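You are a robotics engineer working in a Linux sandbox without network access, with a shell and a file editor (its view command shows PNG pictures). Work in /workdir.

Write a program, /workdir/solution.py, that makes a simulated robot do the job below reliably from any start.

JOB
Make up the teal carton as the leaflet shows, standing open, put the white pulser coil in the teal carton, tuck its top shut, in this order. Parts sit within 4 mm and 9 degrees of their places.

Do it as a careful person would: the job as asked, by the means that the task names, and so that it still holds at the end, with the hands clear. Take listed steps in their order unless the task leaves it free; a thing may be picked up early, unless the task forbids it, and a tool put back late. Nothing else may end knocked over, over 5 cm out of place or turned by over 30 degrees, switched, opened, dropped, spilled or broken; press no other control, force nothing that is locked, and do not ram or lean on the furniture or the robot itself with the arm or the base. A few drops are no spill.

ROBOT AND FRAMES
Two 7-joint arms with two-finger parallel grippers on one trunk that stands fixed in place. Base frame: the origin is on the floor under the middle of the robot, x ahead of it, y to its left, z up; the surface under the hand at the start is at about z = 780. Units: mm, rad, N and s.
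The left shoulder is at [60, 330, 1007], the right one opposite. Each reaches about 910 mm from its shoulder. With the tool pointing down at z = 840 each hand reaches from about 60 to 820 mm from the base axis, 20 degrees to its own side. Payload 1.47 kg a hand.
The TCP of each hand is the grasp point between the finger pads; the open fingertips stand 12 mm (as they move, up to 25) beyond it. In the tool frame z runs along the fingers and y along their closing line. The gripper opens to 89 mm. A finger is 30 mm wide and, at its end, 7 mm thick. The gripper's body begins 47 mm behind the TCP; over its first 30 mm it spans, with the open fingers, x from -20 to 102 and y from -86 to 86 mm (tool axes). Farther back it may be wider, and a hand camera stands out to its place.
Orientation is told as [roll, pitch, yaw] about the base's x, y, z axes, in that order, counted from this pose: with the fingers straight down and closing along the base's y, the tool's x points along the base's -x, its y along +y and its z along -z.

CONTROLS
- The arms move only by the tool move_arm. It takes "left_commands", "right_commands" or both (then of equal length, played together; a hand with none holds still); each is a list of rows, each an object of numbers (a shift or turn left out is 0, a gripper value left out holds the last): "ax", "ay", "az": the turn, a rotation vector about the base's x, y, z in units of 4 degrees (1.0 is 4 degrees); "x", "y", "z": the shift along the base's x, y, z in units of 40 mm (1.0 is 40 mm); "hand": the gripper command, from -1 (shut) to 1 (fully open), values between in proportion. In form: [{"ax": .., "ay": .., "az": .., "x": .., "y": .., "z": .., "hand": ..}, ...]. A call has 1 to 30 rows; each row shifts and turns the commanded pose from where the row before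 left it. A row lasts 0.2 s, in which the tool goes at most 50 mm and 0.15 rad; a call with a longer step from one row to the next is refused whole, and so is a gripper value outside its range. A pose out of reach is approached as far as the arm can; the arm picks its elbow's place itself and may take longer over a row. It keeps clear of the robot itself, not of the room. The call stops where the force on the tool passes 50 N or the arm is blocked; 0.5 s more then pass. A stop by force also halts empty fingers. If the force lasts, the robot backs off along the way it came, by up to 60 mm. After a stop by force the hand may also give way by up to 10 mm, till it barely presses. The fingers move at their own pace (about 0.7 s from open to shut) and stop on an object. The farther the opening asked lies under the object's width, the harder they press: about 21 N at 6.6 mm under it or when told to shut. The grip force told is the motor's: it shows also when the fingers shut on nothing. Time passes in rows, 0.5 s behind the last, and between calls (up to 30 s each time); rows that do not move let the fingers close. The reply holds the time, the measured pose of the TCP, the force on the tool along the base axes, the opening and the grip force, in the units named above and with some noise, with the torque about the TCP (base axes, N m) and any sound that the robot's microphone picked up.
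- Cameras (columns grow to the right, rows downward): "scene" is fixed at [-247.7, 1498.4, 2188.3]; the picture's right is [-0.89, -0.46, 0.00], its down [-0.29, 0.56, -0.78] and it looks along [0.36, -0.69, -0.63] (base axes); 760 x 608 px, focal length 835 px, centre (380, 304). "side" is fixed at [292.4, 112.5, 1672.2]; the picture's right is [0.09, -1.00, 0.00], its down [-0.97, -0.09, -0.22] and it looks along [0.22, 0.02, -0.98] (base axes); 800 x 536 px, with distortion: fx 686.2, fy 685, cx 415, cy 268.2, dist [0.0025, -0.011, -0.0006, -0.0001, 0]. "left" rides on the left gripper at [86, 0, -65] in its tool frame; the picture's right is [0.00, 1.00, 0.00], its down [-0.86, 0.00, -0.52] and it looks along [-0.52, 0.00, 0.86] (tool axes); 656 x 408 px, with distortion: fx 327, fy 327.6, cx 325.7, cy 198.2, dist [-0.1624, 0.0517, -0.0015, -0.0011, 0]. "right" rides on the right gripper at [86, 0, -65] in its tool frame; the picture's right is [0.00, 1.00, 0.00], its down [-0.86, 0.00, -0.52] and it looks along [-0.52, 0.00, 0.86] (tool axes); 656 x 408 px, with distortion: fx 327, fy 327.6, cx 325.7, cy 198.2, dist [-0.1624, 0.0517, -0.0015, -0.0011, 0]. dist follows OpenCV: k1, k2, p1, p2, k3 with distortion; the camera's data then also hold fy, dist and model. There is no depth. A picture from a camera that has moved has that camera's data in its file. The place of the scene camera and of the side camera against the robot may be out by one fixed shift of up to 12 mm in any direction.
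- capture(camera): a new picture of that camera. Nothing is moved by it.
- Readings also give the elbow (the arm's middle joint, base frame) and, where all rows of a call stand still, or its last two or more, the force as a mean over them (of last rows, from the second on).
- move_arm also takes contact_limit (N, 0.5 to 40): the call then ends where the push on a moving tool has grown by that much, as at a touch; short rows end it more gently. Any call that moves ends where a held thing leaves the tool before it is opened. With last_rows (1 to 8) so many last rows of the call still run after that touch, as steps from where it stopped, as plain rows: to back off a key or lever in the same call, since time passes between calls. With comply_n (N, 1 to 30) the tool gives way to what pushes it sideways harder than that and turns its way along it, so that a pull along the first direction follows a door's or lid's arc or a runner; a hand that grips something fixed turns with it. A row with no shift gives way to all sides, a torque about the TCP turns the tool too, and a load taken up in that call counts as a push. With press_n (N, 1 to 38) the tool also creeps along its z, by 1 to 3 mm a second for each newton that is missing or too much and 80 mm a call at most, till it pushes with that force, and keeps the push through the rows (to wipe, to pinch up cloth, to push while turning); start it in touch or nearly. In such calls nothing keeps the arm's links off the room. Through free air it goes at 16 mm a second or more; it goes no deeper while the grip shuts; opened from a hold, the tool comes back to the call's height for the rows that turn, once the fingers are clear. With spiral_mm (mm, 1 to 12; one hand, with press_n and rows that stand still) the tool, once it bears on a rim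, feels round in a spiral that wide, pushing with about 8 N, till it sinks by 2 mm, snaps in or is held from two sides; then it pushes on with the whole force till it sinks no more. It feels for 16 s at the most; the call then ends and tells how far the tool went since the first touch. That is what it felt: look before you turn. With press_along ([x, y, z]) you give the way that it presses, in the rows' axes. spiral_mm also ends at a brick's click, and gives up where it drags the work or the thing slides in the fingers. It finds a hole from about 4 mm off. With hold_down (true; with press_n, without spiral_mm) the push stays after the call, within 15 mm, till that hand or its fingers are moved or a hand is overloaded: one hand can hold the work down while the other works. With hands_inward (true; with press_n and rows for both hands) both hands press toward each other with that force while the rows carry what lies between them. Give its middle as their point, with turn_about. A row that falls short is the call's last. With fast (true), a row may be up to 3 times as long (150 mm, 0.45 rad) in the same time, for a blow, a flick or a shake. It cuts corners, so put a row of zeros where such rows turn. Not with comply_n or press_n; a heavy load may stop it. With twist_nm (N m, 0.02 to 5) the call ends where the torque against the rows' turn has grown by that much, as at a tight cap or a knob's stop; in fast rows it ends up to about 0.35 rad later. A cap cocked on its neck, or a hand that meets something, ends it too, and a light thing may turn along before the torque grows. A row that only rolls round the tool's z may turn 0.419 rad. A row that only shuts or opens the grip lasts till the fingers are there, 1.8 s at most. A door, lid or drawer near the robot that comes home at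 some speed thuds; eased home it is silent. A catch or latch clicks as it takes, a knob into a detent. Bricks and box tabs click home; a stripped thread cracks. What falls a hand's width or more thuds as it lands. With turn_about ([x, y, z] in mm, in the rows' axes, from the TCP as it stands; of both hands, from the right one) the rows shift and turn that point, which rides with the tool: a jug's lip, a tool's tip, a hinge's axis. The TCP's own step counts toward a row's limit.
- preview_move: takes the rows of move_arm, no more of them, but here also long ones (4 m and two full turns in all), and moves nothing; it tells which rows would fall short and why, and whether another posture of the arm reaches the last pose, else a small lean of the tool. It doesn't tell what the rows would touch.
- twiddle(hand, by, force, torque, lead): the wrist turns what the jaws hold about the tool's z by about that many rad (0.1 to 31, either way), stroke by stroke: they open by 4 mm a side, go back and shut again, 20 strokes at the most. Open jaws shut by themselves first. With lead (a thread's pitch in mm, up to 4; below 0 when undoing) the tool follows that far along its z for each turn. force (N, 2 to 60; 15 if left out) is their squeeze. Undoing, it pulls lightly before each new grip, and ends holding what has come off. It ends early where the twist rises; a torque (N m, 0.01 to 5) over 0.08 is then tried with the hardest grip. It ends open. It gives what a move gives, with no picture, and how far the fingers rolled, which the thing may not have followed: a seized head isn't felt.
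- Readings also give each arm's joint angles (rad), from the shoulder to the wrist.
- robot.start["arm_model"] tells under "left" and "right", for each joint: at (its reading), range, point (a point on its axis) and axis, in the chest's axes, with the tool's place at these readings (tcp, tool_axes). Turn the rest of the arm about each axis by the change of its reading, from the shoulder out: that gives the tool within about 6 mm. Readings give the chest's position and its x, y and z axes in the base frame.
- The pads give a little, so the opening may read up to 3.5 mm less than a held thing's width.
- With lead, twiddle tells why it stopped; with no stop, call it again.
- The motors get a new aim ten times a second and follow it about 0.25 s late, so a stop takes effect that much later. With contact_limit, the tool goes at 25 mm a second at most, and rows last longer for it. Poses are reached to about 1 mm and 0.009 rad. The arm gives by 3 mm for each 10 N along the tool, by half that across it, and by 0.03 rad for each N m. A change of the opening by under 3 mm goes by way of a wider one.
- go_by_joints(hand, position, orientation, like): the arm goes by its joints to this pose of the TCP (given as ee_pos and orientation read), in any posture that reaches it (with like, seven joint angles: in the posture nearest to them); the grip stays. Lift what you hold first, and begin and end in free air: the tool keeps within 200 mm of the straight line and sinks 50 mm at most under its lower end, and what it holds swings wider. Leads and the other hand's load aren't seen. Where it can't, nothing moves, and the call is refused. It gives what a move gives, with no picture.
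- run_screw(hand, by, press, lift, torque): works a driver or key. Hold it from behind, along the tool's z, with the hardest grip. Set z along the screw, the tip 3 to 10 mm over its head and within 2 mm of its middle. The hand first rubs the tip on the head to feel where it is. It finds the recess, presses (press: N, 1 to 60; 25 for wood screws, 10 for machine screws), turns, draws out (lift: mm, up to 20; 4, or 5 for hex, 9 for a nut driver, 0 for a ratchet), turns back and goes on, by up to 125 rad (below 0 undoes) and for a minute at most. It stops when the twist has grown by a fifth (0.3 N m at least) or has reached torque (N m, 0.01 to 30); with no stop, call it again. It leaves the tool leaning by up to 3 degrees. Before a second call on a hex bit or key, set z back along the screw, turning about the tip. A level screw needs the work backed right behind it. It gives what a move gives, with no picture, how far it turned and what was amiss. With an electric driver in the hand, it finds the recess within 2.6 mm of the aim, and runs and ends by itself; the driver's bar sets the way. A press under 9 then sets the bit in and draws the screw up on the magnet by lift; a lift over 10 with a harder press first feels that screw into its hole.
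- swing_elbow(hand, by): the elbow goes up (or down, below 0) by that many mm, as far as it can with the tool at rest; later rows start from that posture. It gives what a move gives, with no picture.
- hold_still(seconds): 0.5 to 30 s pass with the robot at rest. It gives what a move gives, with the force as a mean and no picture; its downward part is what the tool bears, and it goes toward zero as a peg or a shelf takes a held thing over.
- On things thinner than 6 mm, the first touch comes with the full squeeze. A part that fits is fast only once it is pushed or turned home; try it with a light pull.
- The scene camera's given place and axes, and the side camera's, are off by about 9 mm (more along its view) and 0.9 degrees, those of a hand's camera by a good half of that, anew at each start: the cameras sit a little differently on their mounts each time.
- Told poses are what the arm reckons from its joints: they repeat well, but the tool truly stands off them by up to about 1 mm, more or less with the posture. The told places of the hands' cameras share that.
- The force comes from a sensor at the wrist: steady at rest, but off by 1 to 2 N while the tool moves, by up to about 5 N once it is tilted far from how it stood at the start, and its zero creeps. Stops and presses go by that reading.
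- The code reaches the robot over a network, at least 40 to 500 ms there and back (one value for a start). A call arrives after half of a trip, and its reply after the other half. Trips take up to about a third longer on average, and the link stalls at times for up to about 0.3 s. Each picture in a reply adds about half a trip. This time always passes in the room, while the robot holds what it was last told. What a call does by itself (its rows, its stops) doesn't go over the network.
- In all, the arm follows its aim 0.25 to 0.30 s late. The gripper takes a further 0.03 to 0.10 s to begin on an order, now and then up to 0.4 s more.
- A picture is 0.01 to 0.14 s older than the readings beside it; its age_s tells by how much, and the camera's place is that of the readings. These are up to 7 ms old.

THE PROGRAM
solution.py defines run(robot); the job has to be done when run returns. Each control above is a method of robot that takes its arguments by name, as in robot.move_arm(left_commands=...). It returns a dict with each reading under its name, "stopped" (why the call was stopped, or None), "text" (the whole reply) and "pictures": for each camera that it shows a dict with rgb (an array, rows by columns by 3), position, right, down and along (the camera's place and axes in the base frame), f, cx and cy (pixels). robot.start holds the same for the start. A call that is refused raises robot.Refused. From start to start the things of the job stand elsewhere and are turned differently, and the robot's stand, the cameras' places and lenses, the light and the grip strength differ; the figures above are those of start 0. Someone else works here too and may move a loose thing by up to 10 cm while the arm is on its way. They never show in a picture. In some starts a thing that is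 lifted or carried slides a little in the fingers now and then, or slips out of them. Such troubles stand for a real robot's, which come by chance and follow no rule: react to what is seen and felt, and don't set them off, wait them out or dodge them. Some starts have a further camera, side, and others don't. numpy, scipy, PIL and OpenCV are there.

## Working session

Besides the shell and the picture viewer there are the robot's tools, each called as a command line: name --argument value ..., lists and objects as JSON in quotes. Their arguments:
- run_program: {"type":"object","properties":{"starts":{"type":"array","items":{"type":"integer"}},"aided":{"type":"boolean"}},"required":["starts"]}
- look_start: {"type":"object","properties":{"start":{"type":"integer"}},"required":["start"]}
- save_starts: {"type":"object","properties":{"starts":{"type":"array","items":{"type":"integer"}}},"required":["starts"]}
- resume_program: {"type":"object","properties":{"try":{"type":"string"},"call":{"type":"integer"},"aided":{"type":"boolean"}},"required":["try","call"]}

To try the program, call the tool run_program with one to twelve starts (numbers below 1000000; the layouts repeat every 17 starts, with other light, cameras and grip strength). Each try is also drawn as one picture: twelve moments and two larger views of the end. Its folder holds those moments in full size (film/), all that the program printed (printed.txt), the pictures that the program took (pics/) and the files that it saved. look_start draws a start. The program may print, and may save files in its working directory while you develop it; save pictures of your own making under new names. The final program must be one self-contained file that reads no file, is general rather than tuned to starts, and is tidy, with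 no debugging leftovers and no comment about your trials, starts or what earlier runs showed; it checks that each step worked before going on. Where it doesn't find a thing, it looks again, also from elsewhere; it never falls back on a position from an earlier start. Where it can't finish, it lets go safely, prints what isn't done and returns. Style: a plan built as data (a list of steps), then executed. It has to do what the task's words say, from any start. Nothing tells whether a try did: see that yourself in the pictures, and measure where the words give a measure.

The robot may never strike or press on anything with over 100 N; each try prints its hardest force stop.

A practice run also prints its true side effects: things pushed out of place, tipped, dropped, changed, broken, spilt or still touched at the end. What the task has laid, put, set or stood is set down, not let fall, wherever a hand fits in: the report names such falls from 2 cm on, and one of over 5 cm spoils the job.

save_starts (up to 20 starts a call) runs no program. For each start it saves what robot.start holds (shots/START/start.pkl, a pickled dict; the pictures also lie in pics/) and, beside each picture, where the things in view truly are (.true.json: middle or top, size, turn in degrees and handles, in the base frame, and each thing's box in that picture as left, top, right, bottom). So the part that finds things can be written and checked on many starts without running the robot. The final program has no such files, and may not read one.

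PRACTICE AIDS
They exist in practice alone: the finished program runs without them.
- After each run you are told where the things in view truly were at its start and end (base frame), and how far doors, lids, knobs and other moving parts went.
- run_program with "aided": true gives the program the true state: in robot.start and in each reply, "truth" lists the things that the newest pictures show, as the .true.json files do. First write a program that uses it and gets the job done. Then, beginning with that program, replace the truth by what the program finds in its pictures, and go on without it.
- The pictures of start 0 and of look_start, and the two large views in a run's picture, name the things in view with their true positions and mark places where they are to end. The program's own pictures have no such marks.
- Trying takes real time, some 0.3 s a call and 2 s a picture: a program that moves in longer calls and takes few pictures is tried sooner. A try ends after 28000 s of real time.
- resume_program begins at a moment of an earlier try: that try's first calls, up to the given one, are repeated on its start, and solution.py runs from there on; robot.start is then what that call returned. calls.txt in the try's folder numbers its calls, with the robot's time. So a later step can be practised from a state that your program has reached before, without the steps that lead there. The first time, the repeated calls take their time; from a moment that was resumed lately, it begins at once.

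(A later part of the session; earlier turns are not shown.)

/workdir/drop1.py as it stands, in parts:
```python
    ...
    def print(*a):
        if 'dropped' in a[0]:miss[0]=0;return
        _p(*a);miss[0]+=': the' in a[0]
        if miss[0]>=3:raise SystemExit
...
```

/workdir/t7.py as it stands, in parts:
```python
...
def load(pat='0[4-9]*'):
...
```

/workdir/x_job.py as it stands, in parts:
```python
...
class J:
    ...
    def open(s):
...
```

run_program --starts '[27,28,29,30,31,32,33,35,38]' --aided true

```text
start 27: the program ran to its end; ended at 458 s after 276 calls; force stops 0; side effects: none; picture: runs/075_start27/film.png
truly, at the start (base frame, mm): white pulser coil middle [540.0, 52.0, 790.0], turned 23.0 degrees; teal carton top [554.0, 163.0, 819.0], turned 170.0 degrees; back box flap middle [565.0, -244.0, 915.0], turned to -18.0 degrees (shut 90.0, open -18.0); sealed carton middle [495.0, -283.0, 850.0], turned 0.0 degrees; left box flap middle [456.0, -330.0, 912.0], turned to -18.0 degrees (shut 90.0, open -18.0); sealed carton middle [542.0, -283.0, 850.0], turned 0.0 degrees; sealed carton middle [588.0, -283.0, 850.0], turned 0.0 degrees; bottom tuck middle [544.0, 112.0, 796.0], turned to -0.0 degrees (shut 90.0, open 0.0); sealed carton middle [495.0, -330.0, 850.0], turned 0.0 degrees; bottom lid middle [549.0, 140.0, 796.0], turned to -0.0 degrees (shut 90.0, open 0.0); sealed carton middle [542.0, -330.0, 850.0], turned 0.0 degrees; bottom label-side dust flap middle [507.0, 160.0, 799.0], turned to -0.0 degrees (shut 90.0, open 0.0); sealed carton middle [635.0, -283.0, 850.0], turned 0.0 degrees; bottom far-side dust flap middle [553.0, 151.0, 799.0], turned to 0.0 degrees (shut 90.0, open 0.0); carton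 leaflet middle [741.0, 43.0, 913.0], turned -88.0 degrees; sealed carton middle [588.0, -330.0, 850.0], turned 0.0 degrees
truly, at the end (base frame, mm): teal carton middle [451.0, 48.0, 803.0], turned -69.0 degrees; white pulser coil middle [474.0, 58.0, 792.0], turned -73.0 degrees; teal carton top [472.0, 56.0, 783.0], turned -69.0 degrees; top far-side dust flap middle [469.0, 68.0, 825.0], turned to 89.3 degrees (shut 90.0, open 0.0); carton panel middle [463.0, 78.0, 803.0], turned to 92.0 degrees (shut 0.0, open 90.0); top lid middle [471.0, 58.0, 826.0], turned to 90.0 degrees (shut 90.0, open 0.0); top label-side dust flap middle [474.0, 46.0, 825.0], turned to 89.5 degrees (shut 90.0, open 0.0); blank rest middle [539.0, 186.0, 789.0], turned -100.0 degrees; top tuck middle [452.0, 51.0, 819.0], turned to 100.1 degrees (shut 90.0, open 0.0); carton panel middle [492.0, 66.0, 803.0], turned to 92.0 degrees (shut 0.0, open 90.0); bottom far-side dust flap middle [467.0, 67.0, 781.0], turned to 89.3 degrees (shut 90.0, open 0.0); side panel middle [479.0, 36.0, 803.0], turned to 92.0 degrees (shut 0.0, open 90.0); bottom tuck middle [490.0, 63.0, 787.0], turned to 102.8 degrees (shut 90.0, open 0.0); bottom lid middle [472.0, 56.0, 780.0], turned to 90.0 degrees (shut 90.0, open 0.0); bottom label-side dust flap middle [476.0, 47.0, 781.0], turned to 89.4 degrees (shut 90.0, open 0.0); carton leaflet middle [741.0, 43.0, 913.0], turned -88.0 degrees
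truly, parts that move: back box flap turns from 90 (shut) to -18 (open) degrees: -18 at the start, -18 to -18 on the way, -18 at the end; left box flap turns from 90 (shut) to -18 (open) degrees: -18 at the start, -18 to -18 on the way, -18 at the end; bottom tuck turns from 90 (shut) to 0 (open) degrees: -0 at the start, -0 to 102.9 on the way, 102.8 at the end; bottom lid turns from 90 (shut) to 0 (open) degrees: -0 at the start, -57.4 to 90 on the way, 90 at the end; bottom label-side dust flap turns from 90 (shut) to 0 (open) degrees: -0 at the start, -0 to 91.3 on the way, 89.4 at the end; bottom far-side dust flap turns from 90 (shut) to 0 (open) degrees: 0 at the start, 0 to 89.4 on the way, 89.3 at the end; front box flap turns from 90 (shut) to -18 (open) degrees: -18 at the start, -18 to -18 on the way, -18 at the end; right box flap turns from 90 (shut) to -18 (open) degrees: -18 at the start, -18 to -18 on the way, -18 at the end
1 survey: spot [491. -76.] 23 mount [-2.9  2.5 -1.9] coil err [-1.  -0.3]
79 tuckb: lid-27(-28) 86(85) 87(86) 102(103) lid91(90) 90/103/89/91
pick up the coil: the coil has been moved
pick up the coil: the coil lies too near the carton
167 restand: <stopped in row 10 (right hand): the force on the tool change>
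188 lay_back: saw -87/0 true -58/66
212 pick_coil: coil err [-1.3 -0.5]
220 put_coil: in K [ -1.6 -11.5  -0.1] -5.0 0 seen [-1.  0.] -62/65/12/-34
247 tuckt: lid-72(-61) 85(84) 88(87) 102(101) lid91(90) 90/100/89/90
269 finish: lid91(90)
The coil is in the carton, and the carton is shut.
calls 276 t 458

start 28: the program ran to its end; ended at 348 s after 218 calls; force stops 0; side effects: none; picture: runs/075_start28/film.png
truly, at the start (base frame, mm): white pulser coil middle [555.0, 56.0, 790.0], turned -36.0 degrees; teal carton top [545.0, 194.0, 819.0], turned 148.0 degrees; back box flap middle [565.0, -194.0, 915.0], turned to -18.0 degrees (shut 90.0, open -18.0); carton leaflet middle [738.0, 54.0, 913.0], turned -88.0 degrees; bottom tuck middle [518.0, 150.0, 796.0], turned to -0.0 degrees (shut 90.0, open 0.0); sealed carton middle [542.0, -233.0, 850.0], turned 0.0 degrees; sealed carton middle [495.0, -233.0, 850.0], turned 0.0 degrees; bottom lid middle [532.0, 174.0, 796.0], turned to -0.0 degrees (shut 90.0, open 0.0); sealed carton middle [588.0, -233.0, 850.0], turned 0.0 degrees; bottom far-side dust flap middle [540.0, 184.0, 799.0], turned to 0.0 degrees (shut 90.0, open 0.0); left box flap middle [456.0, -280.0, 912.0], turned to -18.0 degrees (shut 90.0, open -18.0); sealed carton middle [635.0, -233.0, 850.0], turned 0.0 degrees; bottom label-side dust flap middle [500.0, 208.0, 799.0], turned to -0.0 degrees (shut 90.0, open 0.0); carton panel middle [556.0, 212.0, 800.0], turned to 6.0 degrees (shut 0.0, open 90.0); sealed carton middle [542.0, -280.0, 850.0], turned 0.0 degrees; sealed carton middle [495.0, -280.0, 850.0], turned 0.0 degrees
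truly, at the end (base frame, mm): teal carton middle [455.0, 96.0, 803.0], turned -66.0 degrees; teal carton top [475.0, 105.0, 783.0], turned -66.0 degrees; top far-side dust flap middle [472.0, 115.0, 825.0], turned to 89.3 degrees (shut 90.0, open 0.0); top lid middle [476.0, 104.0, 826.0], turned to 90.0 degrees (shut 90.0, open 0.0); carton panel middle [466.0, 125.0, 803.0], turned to 88.1 degrees (shut 0.0, open 90.0); top tuck middle [457.0, 96.0, 819.0], turned to 101.2 degrees (shut 90.0, open 0.0); blank rest middle [540.0, 222.0, 789.0], turned -122.0 degrees; carton panel middle [496.0, 113.0, 803.0], turned to 88.1 degrees (shut 0.0, open 90.0); side panel middle [485.0, 84.0, 803.0], turned to 88.1 degrees (shut 0.0, open 90.0); bottom far-side dust flap middle [469.0, 114.0, 781.0], turned to 89.3 degrees (shut 90.0, open 0.0); bottom lid middle [475.0, 105.0, 780.0], turned to 90.0 degrees (shut 90.0, open 0.0); carton leaflet middle [738.0, 54.0, 913.0], turned -88.0 degrees; back box flap middle [565.0, -194.0, 915.0], turned to -18.0 degrees (shut 90.0, open -18.0); sealed carton middle [495.0, -233.0, 850.0], turned 0.0 degrees; sealed carton middle [542.0, -233.0, 850.0], turned 0.0 degrees; sealed carton middle [588.0, -233.0, 850.0], turned 0.0 degrees
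truly, parts that move: back box flap turns from 90 (shut) to -18 (open) degrees: -18 at the start, -18 to -18 on the way, -18 at the end; bottom tuck turns from 90 (shut) to 0 (open) degrees: -0 at the start, -0 to 102.7 on the way, 102.7 at the end; bottom lid turns from 90 (shut) to 0 (open) degrees: -0 at the start, -59 to 90 on the way, 90 at the end; bottom far-side dust flap turns from 90 (shut) to 0 (open) degrees: 0 at the start, 0 to 99.8 on the way, 89.3 at the end; left box flap turns from 90 (shut) to -18 (open) degrees: -18 at the start, -18 to -18 on the way, -18 at the end; bottom label-side dust flap turns from 90 (shut) to 0 (open) degrees: -0 at the start, -0 to 98 on the way, 89.4 at the end; carton panel turns from 0 (shut) to 90 (open) degrees: 6 at the start, 6 to 6 on the way, 6 at the end; front box flap turns from 90 (shut) to -18 (open) degrees: -18 at the start, -18 to -18 on the way, -18 at the end
1 survey: spot [473. 104.] 23 mount [ 2.6 -1.8  3. ] coil err [-1.  -0.7]
79 tuckb: lid-29(-30) 83(84) 90(91) 94(95) 99(100) 102(103) lid90(90) 90/103/89/98
150 pick_coil: coil err [-0.9  0.1]
158 put_coil: in K [ -0.6 -11.5  -1.2] -0.0 0 seen [ 0.  -1.7] -60/59/0/-35
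185 tuckt: lid-72(-58) 85(84) 86(84) 97(96) 96(96) 101(101) lid90(90) 90/101/89/-
211 finish: lid90(90)
The coil is in the carton, and the carton is shut.
calls 218 t 348

start 29: the program ran to its end; ended at 171 s after 93 calls; force stops 0; side effects: none; picture: runs/075_start29/film.png
truly, at the start (base frame, mm): white pulser coil middle [489.0, -49.0, 790.0], turned 49.0 degrees; teal carton top [577.0, 66.0, 819.0], turned -156.0 degrees; back box flap middle [565.0, -344.0, 915.0], turned to -18.0 degrees (shut 90.0, open -18.0); top tuck middle [499.0, 132.0, 802.0], turned to 0.0 degrees (shut 90.0, open 0.0); left box flap middle [456.0, -430.0, 912.0], turned to -18.0 degrees (shut 90.0, open -18.0); top lid middle [511.0, 107.0, 802.0], turned to 0.0 degrees (shut 90.0, open 0.0); sealed carton middle [495.0, -383.0, 850.0], turned 0.0 degrees; top far-side dust flap middle [555.0, 113.0, 800.0], turned to 0.0 degrees (shut 90.0, open 0.0); carton panel middle [529.0, 66.0, 802.0], turned to 6.0 degrees (shut 0.0, open 90.0); carton panel middle [569.0, 85.0, 800.0], turned to 6.0 degrees (shut 0.0, open 90.0); bottom label-side dust flap middle [541.0, 36.0, 799.0], turned to -0.0 degrees (shut 90.0, open 0.0); sealed carton middle [495.0, -430.0, 850.0], turned 0.0 degrees; blank rest middle [552.0, 77.0, 789.0], turned -66.0 degrees; bottom tuck middle [599.0, 19.0, 796.0], turned to -0.0 degrees (shut 90.0, open 0.0); sealed carton middle [542.0, -430.0, 850.0], turned 0.0 degrees; bottom far-side dust flap middle [583.0, 56.0, 799.0], turned to 0.0 degrees (shut 90.0, open 0.0)
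truly, at the end (base frame, mm): teal carton middle [581.0, 90.0, 796.0], turned -156.0 degrees; white pulser coil middle [489.0, -49.0, 790.0], turned 49.0 degrees; teal carton top [589.0, 71.0, 819.0], turned -156.0 degrees; carton panel middle [602.0, 99.0, 819.0], turned to 90.7 degrees (shut 0.0, open 90.0); carton panel middle [581.0, 90.0, 841.0], turned to 90.7 degrees (shut 0.0, open 90.0); bottom far-side dust flap middle [615.0, 70.0, 818.0], turned to 0.0 degrees (shut 90.0, open 0.0); top far-side dust flap middle [588.0, 129.0, 820.0], turned to 0.0 degrees (shut 90.0, open 0.0); side panel middle [561.0, 81.0, 819.0], turned to 90.7 degrees (shut 0.0, open 90.0); blank rest middle [552.0, 76.0, 789.0], turned -66.0 degrees; bottom label-side dust flap middle [574.0, 52.0, 820.0], turned to -0.0 degrees (shut 90.0, open 0.0); bottom lid middle [599.0, 49.0, 796.0], turned to -0.1 degrees (shut 90.0, open 0.0); top label-side dust flap middle [547.0, 111.0, 818.0], turned to -0.0 degrees (shut 90.0, open 0.0); top lid middle [563.0, 131.0, 841.0], turned to 0.5 degrees (shut 90.0, open 0.0); bottom tuck middle [610.0, 24.0, 796.0], turned to -0.0 degrees (shut 90.0, open 0.0); top tuck middle [552.0, 156.0, 841.0], turned to 0.1 degrees (shut 90.0, open 0.0); carton leaflet middle [745.0, -75.0, 913.0], turned -92.0 degrees
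truly, parts that move: back box flap turns from 90 (shut) to -18 (open) degrees: -18 at the start, -18 to -18 on the way, -18 at the end; top tuck turns from 90 (shut) to 0 (open) degrees: 0 at the start, 0 to 0.1 on the way, 0.1 at the end; left box flap turns from 90 (shut) to -18 (open) degrees: -18 at the start, -18 to -18 on the way, -18 at the end; top lid turns from 90 (shut) to 0 (open) degrees: 0 at the start, 0 to 0.5 on the way, 0.5 at the end; top far-side dust flap turns from 90 (shut) to 0 (open) degrees: 0 at the start, 0 to 0 on the way, 0 at the end; carton panel turns from 0 (shut) to 90 (open) degrees: 6 at the start, 6 to 6 on the way, 6 at the end; carton panel turns from 0 (shut) to 90 (open) degrees: 6 at the start, 6 to 6 on the way, 6 at the end; bottom label-side dust flap turns from 90 (shut) to 0 (open) degrees: -0 at the start, -0 to -0 on the way, -0 at the end
1 survey: spot [ 551. -166.] -8 mount [-0.7 -2.6  2.5] coil err [0.7 0. ]
41 lift_carton: refit 0.26 k3 S80 tilt-0 [0,-1,0,-2,-100,-1]
lift the carton: the carton does not lie where it was
47 find_carton: short [557. 116. 983.] 42 [  2. -16.  -4.] [ 0.6  1.   0.3  0.4 -0.1  1.8  0.5] short [493. 146. 968.] 162 [ 64. -46.  12.] [ 0.6  1.   0.3  0.5 -0.1  1.8  0.5] locate 0.73 k3 S80 tilt-0 [-1,0,0,0,0,1] short [ 557.  100. 1000.] 16 [ -1.  -0. -19.] [ 0.6  1.   0.3  0.5 -0.1  1.8  0.5]
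66 lift_carton: refit 0.60 k3 S80 tilt-0 [-8,-1,13,0,0,0]
lift the carton: the carton has folded flat again
72 open_blank: q0.53 [-7 -1 14  0  6  0] <stopped in row 3 (left hand): the force on the tool changed >
open the blank: the left arm stopped: stopped in row 3 (left hand): the force on the tool changed by as much as was asked; the commanded pose now lies on the row's line, as far along as the tool got
77 open_blank: q0.54 [-7 -1 14  1  6  0] <stopped in row 3 (left hand): the force on the tool changed >
open the blank: the left arm stopped: stopped in row 3 (left hand): the force on the tool changed by as much as was asked; the commanded pose now lies on the row's line, as far along as the tool got
82 open_blank: q0.57 [-6 -1 13  0  7  0] <stopped in row 3 (left hand): the force on the tool changed >
open the blank: the left arm stopped: stopped in row 3 (left hand): the force on the tool changed by as much as was asked; the commanded pose now lies on the row's line, as far along as the tool got
87 open_blank: q0.53 [-6 -1 13  0  8  0] q0.50 [-7 -1 13  1  6  0] <stopped in row 11 (left hand): the force on the tool changed>
open the blank: the left arm stopped: stopped in row 11 (left hand): the force on the tool changed by as much as was asked; the commanded pose now lies on the row's line, as far along as the tool got
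Not done: open the blank, lift the carton, square the carton, crease the bottom tuck, fold the bottom dust flaps, tuck the bottom shut, turn the carton over, crease the top tuck, lay the top lid back, widen the opening, stand the carton, pick up the coil, put the coil in, steady the carton, fold the top dust flaps, tuck the top shut, let go
calls 93 t 171

start 30: the program ran to its end; ended at 344 s after 212 calls; force stops 0; side effects: none; picture: runs/075_start30/film.png
truly, at the start (base frame, mm): white pulser coil middle [581.0, 37.0, 790.0], turned -74.0 degrees; teal carton top [557.0, 170.0, 819.0], turned 151.0 degrees; back box flap middle [565.0, -244.0, 915.0], turned to -18.0 degrees (shut 90.0, open -18.0); left box flap middle [456.0, -330.0, 912.0], turned to -18.0 degrees (shut 90.0, open -18.0); sealed carton middle [495.0, -283.0, 850.0], turned 0.0 degrees; sealed carton middle [542.0, -283.0, 850.0], turned 0.0 degrees; sealed carton middle [588.0, -283.0, 850.0], turned 0.0 degrees; sealed carton middle [495.0, -330.0, 850.0], turned 0.0 degrees; sealed carton middle [542.0, -330.0, 850.0], turned 0.0 degrees; carton panel middle [528.0, 209.0, 802.0], turned to 6.0 degrees (shut 0.0, open 90.0); top lid middle [549.0, 248.0, 802.0], turned to 0.0 degrees (shut 90.0, open 0.0); side panel middle [528.0, 209.0, 799.0], turned to 6.0 degrees (shut 0.0, open 90.0); top tuck middle [563.0, 272.0, 802.0], turned to 0.0 degrees (shut 90.0, open 0.0); bottom label-side dust flap middle [511.0, 181.0, 799.0], turned to -0.0 degrees (shut 90.0, open 0.0); sealed carton middle [635.0, -283.0, 850.0], turned 0.0 degrees; sealed carton middle [588.0, -330.0, 850.0], turned 0.0 degrees
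truly, at the end (base frame, mm): teal carton middle [501.0, -52.0, 803.0], turned -77.0 degrees; white pulser coil middle [526.0, -47.0, 792.0], turned 97.0 degrees; teal carton top [523.0, -47.0, 783.0], turned -77.0 degrees; top far-side dust flap middle [522.0, -35.0, 825.0], turned to 89.3 degrees (shut 90.0, open 0.0); blank rest middle [550.0, 197.0, 789.0], turned -119.0 degrees; carton panel middle [518.0, -25.0, 803.0], turned to 90.3 degrees (shut 0.0, open 90.0); top lid middle [523.0, -47.0, 826.0], turned to 90.0 degrees (shut 90.0, open 0.0); top tuck middle [504.0, -51.0, 819.0], turned to 101.0 degrees (shut 90.0, open 0.0); carton panel middle [545.0, -41.0, 803.0], turned to 90.3 degrees (shut 0.0, open 90.0); bottom far-side dust flap middle [520.0, -36.0, 781.0], turned to 89.3 degrees (shut 90.0, open 0.0); side panel middle [528.0, -68.0, 803.0], turned to 90.3 degrees (shut 0.0, open 90.0); bottom tuck middle [543.0, -42.0, 787.0], turned to 100.9 degrees (shut 90.0, open 0.0); bottom lid middle [523.0, -47.0, 780.0], turned to 90.0 degrees (shut 90.0, open 0.0); back box flap middle [565.0, -244.0, 915.0], turned to -18.0 degrees (shut 90.0, open -18.0); bottom label-side dust flap middle [527.0, -57.0, 781.0], turned to 89.4 degrees (shut 90.0, open 0.0); sealed carton middle [542.0, -283.0, 850.0], turned 0.0 degrees
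truly, parts that move: back box flap turns from 90 (shut) to -18 (open) degrees: -18 at the start, -18 to -18 on the way, -18 at the end; left box flap turns from 90 (shut) to -18 (open) degrees: -18 at the start, -18 to -18 on the way, -18 at the end; carton panel turns from 0 (shut) to 90 (open) degrees: 6 at the start, 6 to 6 on the way, 6 at the end; top lid turns from 90 (shut) to 0 (open) degrees: 0 at the start, -90.4 to 90 on the way, 90 at the end; side panel turns from 0 (shut) to 90 (open) degrees: 6 at the start, 6 to 132.6 on the way, 90.3 at the end; top tuck turns from 90 (shut) to 0 (open) degrees: 0 at the start, 0 to 101 on the way, 101 at the end; bottom label-side dust flap turns from 90 (shut) to 0 (open) degrees: -0 at the start, -0 to 100 on the way, 89.4 at the end; right box flap turns from 90 (shut) to -18 (open) degrees: -18 at the start, -18 to -18 on the way, -18 at the end
1 survey: spot [521. -46.] 14 mount [  1.2  -3.5 -10.8] coil err [-0.7  2. ]
79 tuckb: lid-66(-61) 94(95) 96(96) 100(98) 102(101) lid90(90) 90/101/89/100
148 pick_coil: coil err [-1.2  1.5]
156 put_coil: in K [ -3.8 -11.5  -1.4] -6.0 0 seen [-4.5 -0.7] -61/66/0/-41
183 tuckt: lid-72(-60) 92(91) 92(91) 102(101) lid90(90) 90/101/89/-
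205 finish: lid91(90)
The coil is in the carton, and the carton is shut.
calls 212 t 344

start 31: the program ran to its end; ended at 340 s after 206 calls; force stops 0; side effects: none; picture: runs/075_start31/film.png
truly, at the start (base frame, mm): white pulser coil middle [573.0, -77.0, 790.0], turned 130.0 degrees; teal carton top [600.0, 33.0, 819.0], turned -166.0 degrees; back box flap middle [565.0, -344.0, 915.0], turned to -18.0 degrees (shut 90.0, open -18.0); left box flap middle [456.0, -430.0, 912.0], turned to -18.0 degrees (shut 90.0, open -18.0); bottom label-side dust flap middle [559.0, 11.0, 799.0], turned to -0.0 degrees (shut 90.0, open 0.0); sealed carton middle [495.0, -383.0, 850.0], turned 0.0 degrees; top tuck middle [536.0, 113.0, 802.0], turned to 0.0 degrees (shut 90.0, open 0.0); carton panel middle [553.0, 43.0, 802.0], turned to 6.0 degrees (shut 0.0, open 90.0); top lid middle [542.0, 86.0, 802.0], turned to 0.0 degrees (shut 90.0, open 0.0); sealed carton middle [542.0, -383.0, 850.0], turned 0.0 degrees; bottom tuck middle [613.0, -17.0, 796.0], turned to -0.0 degrees (shut 90.0, open 0.0); bottom lid middle [606.0, 10.0, 796.0], turned to -0.0 degrees (shut 90.0, open 0.0); bottom far-side dust flap middle [604.0, 22.0, 799.0], turned to 0.0 degrees (shut 90.0, open 0.0); sealed carton middle [495.0, -430.0, 850.0], turned 0.0 degrees; carton panel middle [596.0, 53.0, 800.0], turned to 6.0 degrees (shut 0.0, open 90.0); blank rest middle [577.0, 48.0, 789.0], turned -76.0 degrees
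truly, at the end (base frame, mm): teal carton middle [512.0, -189.0, 803.0], turned -69.0 degrees; white pulser coil middle [535.0, -182.0, 792.0], turned -74.0 degrees; teal carton top [533.0, -181.0, 783.0], turned -69.0 degrees; top far-side dust flap middle [530.0, -169.0, 825.0], turned to 89.3 degrees (shut 90.0, open 0.0); carton panel middle [525.0, -159.0, 803.0], turned to 92.0 degrees (shut 0.0, open 90.0); top lid middle [533.0, -180.0, 826.0], turned to 90.0 degrees (shut 90.0, open 0.0); top label-side dust flap middle [536.0, -191.0, 823.0], turned to 100.0 degrees (shut 90.0, open 0.0); top tuck middle [514.0, -187.0, 819.0], turned to 98.3 degrees (shut 90.0, open 0.0); blank rest middle [577.0, 48.0, 789.0], turned -76.0 degrees; back box flap middle [565.0, -348.0, 916.0], turned to -11.8 degrees (shut 90.0, open -18.0); carton panel middle [554.0, -172.0, 803.0], turned to 92.0 degrees (shut 0.0, open 90.0); bottom far-side dust flap middle [528.0, -170.0, 781.0], turned to 89.3 degrees (shut 90.0, open 0.0); side panel middle [541.0, -201.0, 803.0], turned to 92.0 degrees (shut 0.0, open 90.0); bottom tuck middle [552.0, -174.0, 787.0], turned to 102.2 degrees (shut 90.0, open 0.0); bottom lid middle [533.0, -181.0, 780.0], turned to 90.0 degrees (shut 90.0, open 0.0); bottom label-side dust flap middle [538.0, -191.0, 781.0], turned to 89.5 degrees (shut 90.0, open 0.0)
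truly, parts that move: back box flap turns from 90 (shut) to -18 (open) degrees: -18 at the start, -18 to -11.8 on the way, -11.8 at the end; left box flap turns from 90 (shut) to -18 (open) degrees: -18 at the start, -18 to -18 on the way, -18 at the end; bottom label-side dust flap turns from 90 (shut) to 0 (open) degrees: -0 at the start, -0 to 92.2 on the way, 89.5 at the end; top tuck turns from 90 (shut) to 0 (open) degrees: 0 at the start, 0 to 103 on the way, 98.3 at the end; carton panel turns from 0 (shut) to 90 (open) degrees: 6 at the start, 6 to 6 on the way, 6 at the end; top lid turns from 90 (shut) to 0 (open) degrees: 0 at the start, -89.4 to 90 on the way, 90 at the end; bottom tuck turns from 90 (shut) to 0 (open) degrees: -0 at the start, -0 to 102.6 on the way, 102.2 at the end; bottom lid turns from 90 (shut) to 0 (open) degrees: -0 at the start, -58.8 to 90 on the way, 90 at the end
1 survey: spot [ 533. -178.] 23 mount [-4.  -0.4 -1.5] coil err [ 0.  -0.3]
41 lift_carton: refit 0.53 k0 S102 tilt-0 [1,0,0,0,0,0]
79 tuckb: lid-24(-26) 102(103) lid90(90) 90/103/89/92
110 creaset: saw -27/50 true -27/52
118 lay_back: saw -27/50 true -27/52
142 pick_coil: coil err [ 0.4 -0.9]
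150 put_coil: in K [ -0.4 -11.5  -1.8] -4.0 0 seen [-0.1 -1.7] -60/52/0/-36
177 tuckt: lid-72(-59) 84(83) 88(88) 105(103) lid90(90) 90/98/89/100
199 finish: lid91(90)
The coil is in the carton, and the carton is shut.
calls 206 t 340

start 32: the program ran to its end; ended at 386 s after 212 calls; force stops 0; side effects: none; picture: runs/075_start32/film.png
truly, at the start (base frame, mm): white pulser coil middle [536.0, -62.0, 790.0], turned -153.0 degrees; teal carton top [548.0, 51.0, 819.0], turned 171.0 degrees; back box flap middle [565.0, -294.0, 915.0], turned to -18.0 degrees (shut 90.0, open -18.0); left box flap middle [456.0, -380.0, 912.0], turned to -18.0 degrees (shut 90.0, open -18.0); sealed carton middle [495.0, -333.0, 850.0], turned 0.0 degrees; top tuck middle [519.0, 150.0, 802.0], turned to 0.0 degrees (shut 90.0, open 0.0); top lid middle [515.0, 122.0, 802.0], turned to 0.0 degrees (shut 90.0, open 0.0); bottom tuck middle [540.0, 0.0, 796.0], turned to -0.0 degrees (shut 90.0, open 0.0); bottom label-side dust flap middle [502.0, 47.0, 799.0], turned to -0.0 degrees (shut 90.0, open 0.0); carton panel middle [508.0, 78.0, 802.0], turned to 6.0 degrees (shut 0.0, open 90.0); side panel middle [508.0, 78.0, 799.0], turned to 6.0 degrees (shut 0.0, open 90.0); sealed carton middle [542.0, -333.0, 850.0], turned 0.0 degrees; bottom lid middle [544.0, 28.0, 796.0], turned to -0.0 degrees (shut 90.0, open 0.0); bottom far-side dust flap middle [547.0, 40.0, 799.0], turned to 0.0 degrees (shut 90.0, open 0.0); sealed carton middle [495.0, -380.0, 850.0], turned 0.0 degrees; top far-side dust flap middle [555.0, 104.0, 800.0], turned to 0.0 degrees (shut 90.0, open 0.0)
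truly, at the end (base frame, mm): teal carton middle [452.0, 154.0, 803.0], turned -66.0 degrees; white pulser coil middle [474.0, 162.0, 792.0], turned 114.0 degrees; teal carton top [473.0, 163.0, 783.0], turned -66.0 degrees; top far-side dust flap middle [469.0, 173.0, 825.0], turned to 89.3 degrees (shut 90.0, open 0.0); top lid middle [473.0, 162.0, 826.0], turned to 90.0 degrees (shut 90.0, open 0.0); carton panel middle [464.0, 183.0, 803.0], turned to 88.9 degrees (shut 0.0, open 90.0); top tuck middle [455.0, 155.0, 819.0], turned to 104.8 degrees (shut 90.0, open 0.0); carton panel middle [494.0, 172.0, 803.0], turned to 88.9 degrees (shut 0.0, open 90.0); side panel middle [482.0, 142.0, 803.0], turned to 88.9 degrees (shut 0.0, open 90.0); bottom far-side dust flap middle [467.0, 173.0, 781.0], turned to 89.3 degrees (shut 90.0, open 0.0); bottom tuck middle [491.0, 171.0, 787.0], turned to 104.0 degrees (shut 90.0, open 0.0); bottom lid middle [473.0, 163.0, 780.0], turned to 90.0 degrees (shut 90.0, open 0.0); bottom label-side dust flap middle [479.0, 153.0, 781.0], turned to 89.4 degrees (shut 90.0, open 0.0); blank rest middle [532.0, 74.0, 789.0], turned -99.0 degrees; carton leaflet middle [747.0, -30.0, 913.0], turned -92.0 degrees
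truly, parts that move: back box flap turns from 90 (shut) to -18 (open) degrees: -18 at the start, -18 to -18 on the way, -18 at the end; left box flap turns from 90 (shut) to -18 (open) degrees: -18 at the start, -18 to -18 on the way, -18 at the end; top tuck turns from 90 (shut) to 0 (open) degrees: 0 at the start, 0 to 104.8 on the way, 104.8 at the end; top lid turns from 90 (shut) to 0 (open) degrees: 0 at the start, -91.9 to 90 on the way, 90 at the end; bottom tuck turns from 90 (shut) to 0 (open) degrees: -0 at the start, -0 to 108.1 on the way, 104 at the end; bottom label-side dust flap turns from 90 (shut) to 0 (open) degrees: -0 at the start, -0 to 100 on the way, 89.4 at the end; carton panel turns from 0 (shut) to 90 (open) degrees: 6 at the start, 6 to 90.3 on the way, 90.3 at the end; side panel turns from 0 (shut) to 90 (open) degrees: 6 at the start, 6 to 133.3 on the way, 88.9 at the end
1 survey: spot [473. 164.] 23 mount [-0.1 -1.4 -6.2] coil err [0.3 0.7]
79 tuckb: lid-29(-30) 86(88) 87(88) 94(94) 108(108) lid89(90) 90/104/89/100
148 pick_coil: coil err [-0.9  0.8]
156 put_coil: in K [ -1.2 -11.5  -1.1] -0.0 0 seen [-1.7 -0.9] -63/57/0/-39
183 tuckt: lid-72(-61) 86(89) 88(90) 104(105) lid88(90) 90/105/89/-
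205 finish: lid88(90)
The coil is in the carton, and the carton is shut.
calls 212 t 386

start 33: the program ran to its end; ended at 362 s after 216 calls; force stops 0; side effects: none; picture: runs/075_start33/film.png
truly, at the start (base frame, mm): white pulser coil middle [517.0, -164.0, 790.0], turned -111.0 degrees; teal carton top [557.0, 48.0, 819.0], turned -168.0 degrees; back box flap middle [565.0, -294.0, 915.0], turned to -18.0 degrees (shut 90.0, open -18.0); left box flap middle [456.0, -380.0, 912.0], turned to -18.0 degrees (shut 90.0, open -18.0); sealed carton middle [495.0, -333.0, 850.0], turned 0.0 degrees; sealed carton middle [542.0, -333.0, 850.0], turned 0.0 degrees; sealed carton middle [588.0, -333.0, 850.0], turned 0.0 degrees; bottom label-side dust flap middle [515.0, 27.0, 799.0], turned to -0.0 degrees (shut 90.0, open 0.0); sealed carton middle [495.0, -380.0, 850.0], turned 0.0 degrees; bottom tuck middle [568.0, -2.0, 796.0], turned to -0.0 degrees (shut 90.0, open 0.0); sealed carton middle [542.0, -380.0, 850.0], turned 0.0 degrees; bottom lid middle [562.0, 25.0, 796.0], turned to -0.0 degrees (shut 90.0, open 0.0); carton panel middle [510.0, 59.0, 802.0], turned to 6.0 degrees (shut 0.0, open 90.0); bottom far-side dust flap middle [561.0, 37.0, 799.0], turned to 0.0 degrees (shut 90.0, open 0.0); sealed carton middle [635.0, -333.0, 850.0], turned 0.0 degrees; top tuck middle [495.0, 130.0, 802.0], turned to 0.0 degrees (shut 90.0, open 0.0)
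truly, at the end (base frame, mm): teal carton middle [463.0, 147.0, 803.0], turned -76.0 degrees; white pulser coil middle [485.0, 151.0, 792.0], turned -76.0 degrees; teal carton top [485.0, 152.0, 783.0], turned -76.0 degrees; top far-side dust flap middle [483.0, 163.0, 825.0], turned to 89.3 degrees (shut 90.0, open 0.0); top lid middle [485.0, 152.0, 826.0], turned to 90.0 degrees (shut 90.0, open 0.0); carton panel middle [479.0, 174.0, 803.0], turned to 90.3 degrees (shut 0.0, open 90.0); top tuck middle [466.0, 147.0, 819.0], turned to 101.5 degrees (shut 90.0, open 0.0); carton panel middle [507.0, 158.0, 803.0], turned to 90.3 degrees (shut 0.0, open 90.0); side panel middle [490.0, 130.0, 803.0], turned to 90.3 degrees (shut 0.0, open 90.0); bottom far-side dust flap middle [481.0, 163.0, 781.0], turned to 89.3 degrees (shut 90.0, open 0.0); bottom tuck middle [504.0, 157.0, 787.0], turned to 101.4 degrees (shut 90.0, open 0.0); bottom lid middle [485.0, 152.0, 780.0], turned to 90.0 degrees (shut 90.0, open 0.0); bottom label-side dust flap middle [489.0, 142.0, 781.0], turned to 89.4 degrees (shut 90.0, open 0.0); blank rest middle [535.0, 64.0, 789.0], turned -78.0 degrees; carton leaflet middle [739.0, -7.0, 913.0], turned -92.0 degrees; back box flap middle [565.0, -294.0, 915.0], turned to -18.0 degrees (shut 90.0, open -18.0)
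truly, parts that move: back box flap turns from 90 (shut) to -18 (open) degrees: -18 at the start, -18 to -18 on the way, -18 at the end; left box flap turns from 90 (shut) to -18 (open) degrees: -18 at the start, -18 to -18 on the way, -18 at the end; bottom label-side dust flap turns from 90 (shut) to 0 (open) degrees: -0 at the start, -0 to 94.6 on the way, 89.4 at the end; bottom tuck turns from 90 (shut) to 0 (open) degrees: -0 at the start, -0 to 101.4 on the way, 101.4 at the end; bottom lid turns from 90 (shut) to 0 (open) degrees: -0 at the start, -59.7 to 90 on the way, 90 at the end; carton panel turns from 0 (shut) to 90 (open) degrees: 6 at the start, 6 to 6 on the way, 6 at the end; bottom far-side dust flap turns from 90 (shut) to 0 (open) degrees: 0 at the start, 0 to 95.5 on the way, 89.3 at the end; top tuck turns from 90 (shut) to 0 (open) degrees: 0 at the start, 0 to 101.5 on the way, 101.5 at the end
1 survey: spot [485. 152.] 14 mount [-4.  -4.7  5. ] coil err [ 0.3 -0.7]
79 tuckb: lid-31(-30) 81(81) 86(87) 98(97) 98(97) 100(99) 101(101) lid90(90) 90/101/89/94
152 pick_coil: coil err [-0.9 -0.2]
160 put_coil: in K [ -0.4 -11.5  -1.3] 0.0 0 seen [ 0.3 -1.7] -61/68/0/-38
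187 tuckt: lid-72(-60) 84(86) 90(91) 101(102) lid90(90) 90/102/89/95
209 finish: lid90(90)
The coil is in the carton, and the carton is shut.
calls 216 t 362

start 35: the program ran to its end; ended at 425 s after 257 calls; force stops 0; side effects: none; picture: runs/075_start35/film.png
truly, at the start (base frame, mm): white pulser coil middle [534.0, -44.0, 790.0], turned 138.0 degrees; teal carton top [547.0, 56.0, 819.0], turned -180.0 degrees; back box flap middle [565.0, -344.0, 915.0], turned to -18.0 degrees (shut 90.0, open -18.0); bottom tuck middle [548.0, 5.0, 796.0], turned to -0.0 degrees (shut 90.0, open 0.0); bottom label-side dust flap middle [502.0, 44.0, 799.0], turned to -0.0 degrees (shut 90.0, open 0.0); bottom lid middle [547.0, 32.0, 796.0], turned to -0.0 degrees (shut 90.0, open 0.0); bottom far-side dust flap middle [549.0, 44.0, 799.0], turned to 0.0 degrees (shut 90.0, open 0.0); carton panel middle [503.0, 76.0, 802.0], turned to 6.0 degrees (shut 0.0, open 90.0); carton panel middle [547.0, 77.0, 800.0], turned to 6.0 degrees (shut 0.0, open 90.0); blank rest middle [528.0, 77.0, 789.0], turned -90.0 degrees; carton leaflet middle [733.0, -79.0, 913.0], turned -88.0 degrees; top tuck middle [503.0, 149.0, 802.0], turned to 0.0 degrees (shut 90.0, open 0.0); sealed carton middle [495.0, -383.0, 850.0], turned 0.0 degrees; top lid middle [503.0, 121.0, 802.0], turned to 0.0 degrees (shut 90.0, open 0.0); left box flap middle [456.0, -430.0, 912.0], turned to -18.0 degrees (shut 90.0, open -18.0); top far-side dust flap middle [546.0, 109.0, 800.0], turned to 0.0 degrees (shut 90.0, open 0.0)
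truly, at the end (base frame, mm): teal carton middle [491.0, -188.0, 803.0], turned -65.0 degrees; white pulser coil middle [511.0, -181.0, 792.0], turned 117.0 degrees; teal carton top [512.0, -179.0, 783.0], turned -65.0 degrees; top far-side dust flap middle [508.0, -169.0, 825.0], turned to 89.3 degrees (shut 90.0, open 0.0); carton panel middle [503.0, -159.0, 803.0], turned to 88.3 degrees (shut 0.0, open 90.0); top lid middle [512.0, -180.0, 826.0], turned to 90.0 degrees (shut 90.0, open 0.0); top tuck middle [494.0, -189.0, 819.0], turned to 98.4 degrees (shut 90.0, open 0.0); back box flap middle [565.0, -346.0, 916.0], turned to -15.7 degrees (shut 90.0, open -18.0); carton panel middle [533.0, -171.0, 803.0], turned to 88.3 degrees (shut 0.0, open 90.0); bottom far-side dust flap middle [506.0, -170.0, 781.0], turned to 89.3 degrees (shut 90.0, open 0.0); side panel middle [521.0, -200.0, 803.0], turned to 88.3 degrees (shut 0.0, open 90.0); blank rest middle [528.0, 77.0, 789.0], turned -90.0 degrees; bottom tuck middle [530.0, -171.0, 787.0], turned to 104.0 degrees (shut 90.0, open 0.0); bottom lid middle [512.0, -179.0, 780.0], turned to 90.0 degrees (shut 90.0, open 0.0); bottom label-side dust flap middle [518.0, -189.0, 781.0], turned to 89.4 degrees (shut 90.0, open 0.0); sealed carton middle [495.0, -384.0, 850.0], turned 0.0 degrees
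truly, parts that move: back box flap turns from 90 (shut) to -18 (open) degrees: -18 at the start, -18 to -15.7 on the way, -15.7 at the end; bottom tuck turns from 90 (shut) to 0 (open) degrees: -0 at the start, -0 to 124.7 on the way, 104 at the end; bottom label-side dust flap turns from 90 (shut) to 0 (open) degrees: -0 at the start, -0 to 100 on the way, 89.4 at the end; bottom lid turns from 90 (shut) to 0 (open) degrees: -0 at the start, -73 to 90 on the way, 90 at the end; bottom far-side dust flap turns from 90 (shut) to 0 (open) degrees: 0 at the start, 0 to 99 on the way, 89.3 at the end; carton panel turns from 0 (shut) to 90 (open) degrees: 6 at the start, 6 to 6 on the way, 6 at the end; carton panel turns from 0 (shut) to 90 (open) degrees: 6 at the start, 6 to 6 on the way, 6 at the end; top tuck turns from 90 (shut) to 0 (open) degrees: 0 at the start, 0 to 99.2 on the way, 98.4 at the end
1 survey: spot [ 509. -178.] 23 mount [-3.6  2.3 -7.5] coil err [ 1.3 -0.3]
79 tuckb: lid-32(-30) 114(114)
tuck the bottom shut: the tuck does not point at the slot
96 tuckb: lid-45(-45) 126(125)
tuck the bottom shut: the tuck does not point at the slot
113 tuckb: lid-45(-48) 90(90) 88(90) 108(107) lid87(90) 90/104/89/100
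180 pick_coil: coil err [ 0.1 -0.2]
188 put_coil: in K [  0.6 -11.5  -1.4] 3.0 0 seen [ 0.6 -2.3] -83/63/0/-39
196 steady: q0.52 [ 0  1 -1 -1  0 -1]
215 tuckt: lid-72(-84) 100(98) 100(98) 98(98) 98(98) 96(98) 96(98) 96(98) 96(98) 98(98) lid90(90) 90/98/89/-
250 finish: lid89(90)
The coil is in the carton, and the carton is shut.
calls 257 t 424

start 38: the program ran to its end; ended at 342 s after 220 calls; force stops 0; side effects: none; picture: runs/075_start38/film.png
truly, at the start (base frame, mm): white pulser coil middle [533.0, 124.0, 790.0], turned 102.0 degrees; teal carton top [558.0, 196.0, 819.0], turned 175.0 degrees; back box flap middle [565.0, -144.0, 915.0], turned to -18.0 degrees (shut 90.0, open -18.0); left box flap middle [456.0, -230.0, 912.0], turned to -18.0 degrees (shut 90.0, open -18.0); sealed carton middle [495.0, -183.0, 850.0], turned 0.0 degrees; sealed carton middle [542.0, -183.0, 850.0], turned 0.0 degrees; sealed carton middle [588.0, -183.0, 850.0], turned 0.0 degrees; sealed carton middle [495.0, -230.0, 850.0], turned 0.0 degrees; sealed carton middle [542.0, -230.0, 850.0], turned 0.0 degrees; sealed carton middle [635.0, -183.0, 850.0], turned 0.0 degrees; sealed carton middle [588.0, -230.0, 850.0], turned 0.0 degrees; sealed carton middle [495.0, -276.0, 850.0], turned 0.0 degrees; bottom tuck middle [554.0, 145.0, 796.0], turned to -0.0 degrees (shut 90.0, open 0.0); full outer box middle [565.0, -230.0, 830.0], turned 0.0 degrees; right box flap middle [674.0, -230.0, 912.0], turned to -18.0 degrees (shut 90.0, open -18.0); sealed carton middle [542.0, -276.0, 850.0], turned 0.0 degrees
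truly, at the end (base frame, mm): teal carton middle [471.0, 17.0, 803.0], turned -68.0 degrees; white pulser coil middle [492.0, 25.0, 792.0], turned -68.0 degrees; teal carton top [491.0, 25.0, 783.0], turned -68.0 degrees; top far-side dust flap middle [488.0, 36.0, 825.0], turned to 89.3 degrees (shut 90.0, open 0.0); top lid middle [491.0, 26.0, 826.0], turned to 90.0 degrees (shut 90.0, open 0.0); carton panel middle [483.0, 46.0, 803.0], turned to 91.3 degrees (shut 0.0, open 90.0); top label-side dust flap middle [494.0, 14.0, 823.0], turned to 100.0 degrees (shut 90.0, open 0.0); blank rest middle [542.0, 218.0, 789.0], turned -95.0 degrees; top tuck middle [472.0, 18.0, 819.0], turned to 101.5 degrees (shut 90.0, open 0.0); carton panel middle [512.0, 34.0, 803.0], turned to 91.3 degrees (shut 0.0, open 90.0); side panel middle [499.0, 5.0, 803.0], turned to 91.3 degrees (shut 0.0, open 90.0); bottom far-side dust flap middle [486.0, 35.0, 781.0], turned to 89.3 degrees (shut 90.0, open 0.0); back box flap middle [565.0, -144.0, 915.0], turned to -18.0 degrees (shut 90.0, open -18.0); bottom tuck middle [510.0, 32.0, 787.0], turned to 101.6 degrees (shut 90.0, open 0.0); bottom lid middle [491.0, 25.0, 780.0], turned to 90.0 degrees (shut 90.0, open 0.0); bottom label-side dust flap middle [496.0, 15.0, 781.0], turned to 89.4 degrees (shut 90.0, open 0.0)
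truly, parts that move: back box flap turns from 90 (shut) to -18 (open) degrees: -18 at the start, -18 to -18 on the way, -18 at the end; left box flap turns from 90 (shut) to -18 (open) degrees: -18 at the start, -18 to -18 on the way, -18 at the end; bottom tuck turns from 90 (shut) to 0 (open) degrees: -0 at the start, -0 to 101.6 on the way, 101.6 at the end; right box flap turns from 90 (shut) to -18 (open) degrees: -18 at the start, -18 to -18 on the way, -18 at the end; front box flap turns from 90 (shut) to -18 (open) degrees: -18 at the start, -18 to -18 on the way, -18 at the end; bottom label-side dust flap turns from 90 (shut) to 0 (open) degrees: -0 at the start, -0 to 90.1 on the way, 89.4 at the end; carton panel turns from 0 (shut) to 90 (open) degrees: 6 at the start, 6 to 6 on the way, 6 at the end; side panel turns from 0 (shut) to 90 (open) degrees: 6 at the start, 6 to 131.7 on the way, 91.3 at the end
1 survey: spot [491.  26.] 23 mount [ 1.6 -3.8 -1. ] coil err [1.  0.7]
79 tuckb: lid-27(-27) 80(81) 82(83) 97(98) 98(99) 100(102) lid90(90) 90/102/89/90
150 pick_coil: coil err [0.5 1.6]
158 put_coil: in K [ -0.7 -11.5  -0.8] 0.0 0 seen [-0.1 -0.6] -62/61/0/-36
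185 tuckt: lid-72(-60) 84(85) 84(86) 96(97) 96(97) 100(99) 102(102) lid90(90) 90/102/89/100
213 finish: lid90(90)
The coil is in the carton, and the carton is shut.
calls 220 t 342
```

View /workdir/runs/075_start30/film.png

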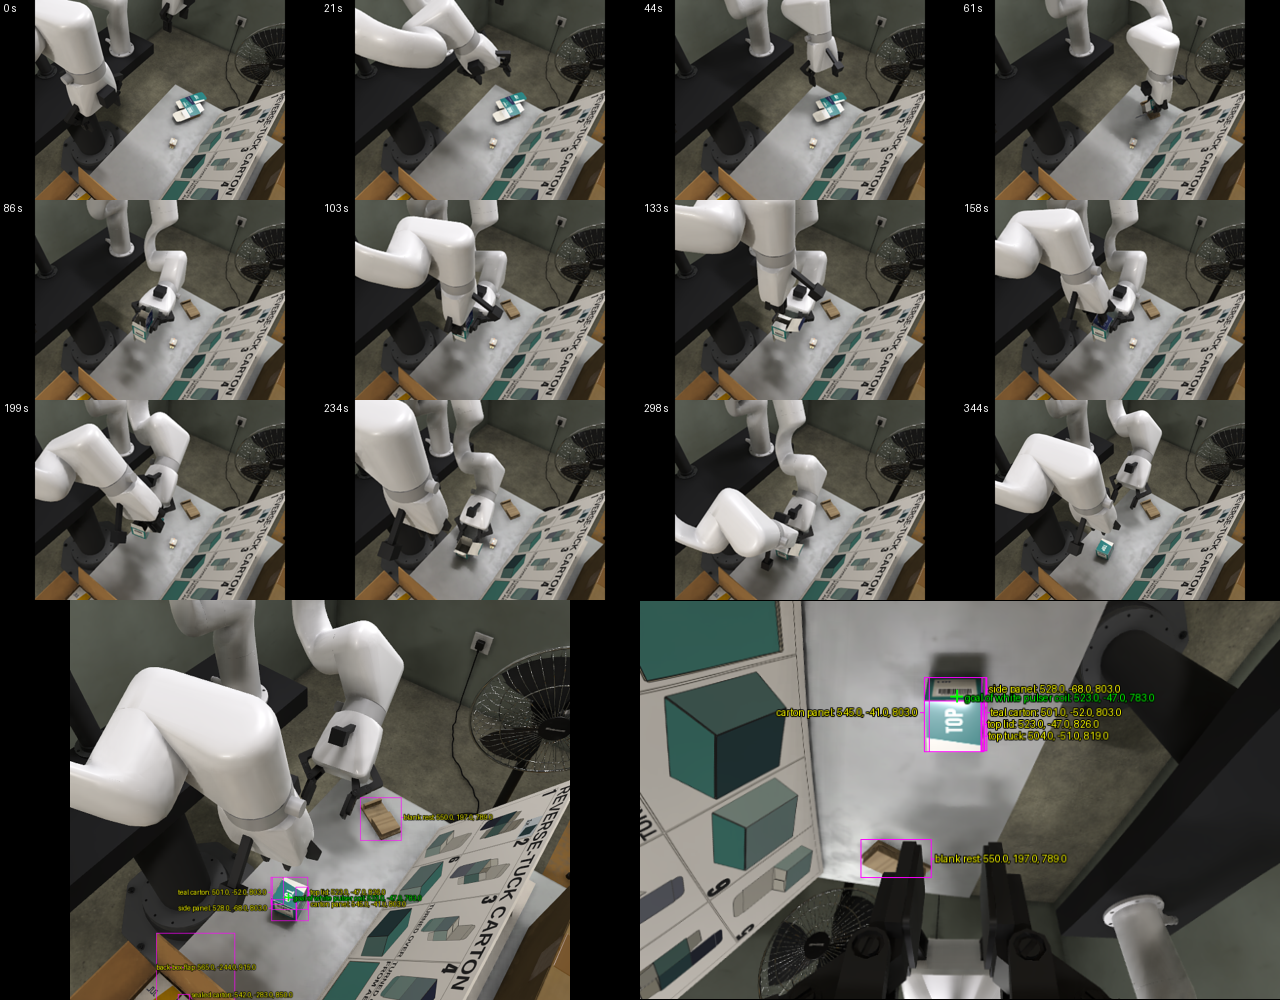

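```bash
cd /workdir && cp -r src src_075
python3 - <<'E'
import json,glob
for f in sorted(glob.glob('/workdir/shots/0/pics/*.true.json')):
    d=json.load(open(f));print(f[-22:],[k for k in d],{k for t in d['things'] for k in t})
d=json.load(open('/workdir/shots/0/pics/000_scene.true.json'))
for t in d['things']:
    if 'coil' in t['name'] or 'teal' in t['name']:print(t)
E
```

```text
ics/000_left.true.json ['time_s', 'things'] {'foot_top_z', 'moves', 'size', 'axis', 'tilt', 'box', 'shut_open', 'pivot', 'yaw', 'now', 'name', 'handles', 'top', 'centre'}
cs/000_right.true.json ['time_s', 'things'] {'foot_top_z', 'moves', 'size', 'axis', 'tilt', 'box', 'shut_open', 'pivot', 'yaw', 'now', 'name', 'handles', 'top', 'centre'}
cs/000_scene.true.json ['time_s', 'things'] {'foot_top_z', 'moves', 'size', 'axis', 'tilt', 'box', 'shut_open', 'pivot', 'yaw', 'now', 'name', 'handles', 'top', 'centre'}
ics/000_side.true.json ['time_s', 'things'] {'foot_top_z', 'moves', 'size', 'axis', 'tilt', 'box', 'shut_open', 'pivot', 'yaw', 'now', 'name', 'handles', 'top', 'centre'}
{'name': 'white pulser coil', 'centre': [490.0, 47.0, 790.0], 'size': [38.0, 24.0, 20.0], 'yaw': -53.0, 'tilt': 0, 'foot_top_z': [780.0, 800.0], 'box': [388, 320, 399, 334]}
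{'name': 'teal carton', 'top': [603.0, 192.0, 819.0], 'size': [42.0, 42.0], 'yaw': -167.0}
```

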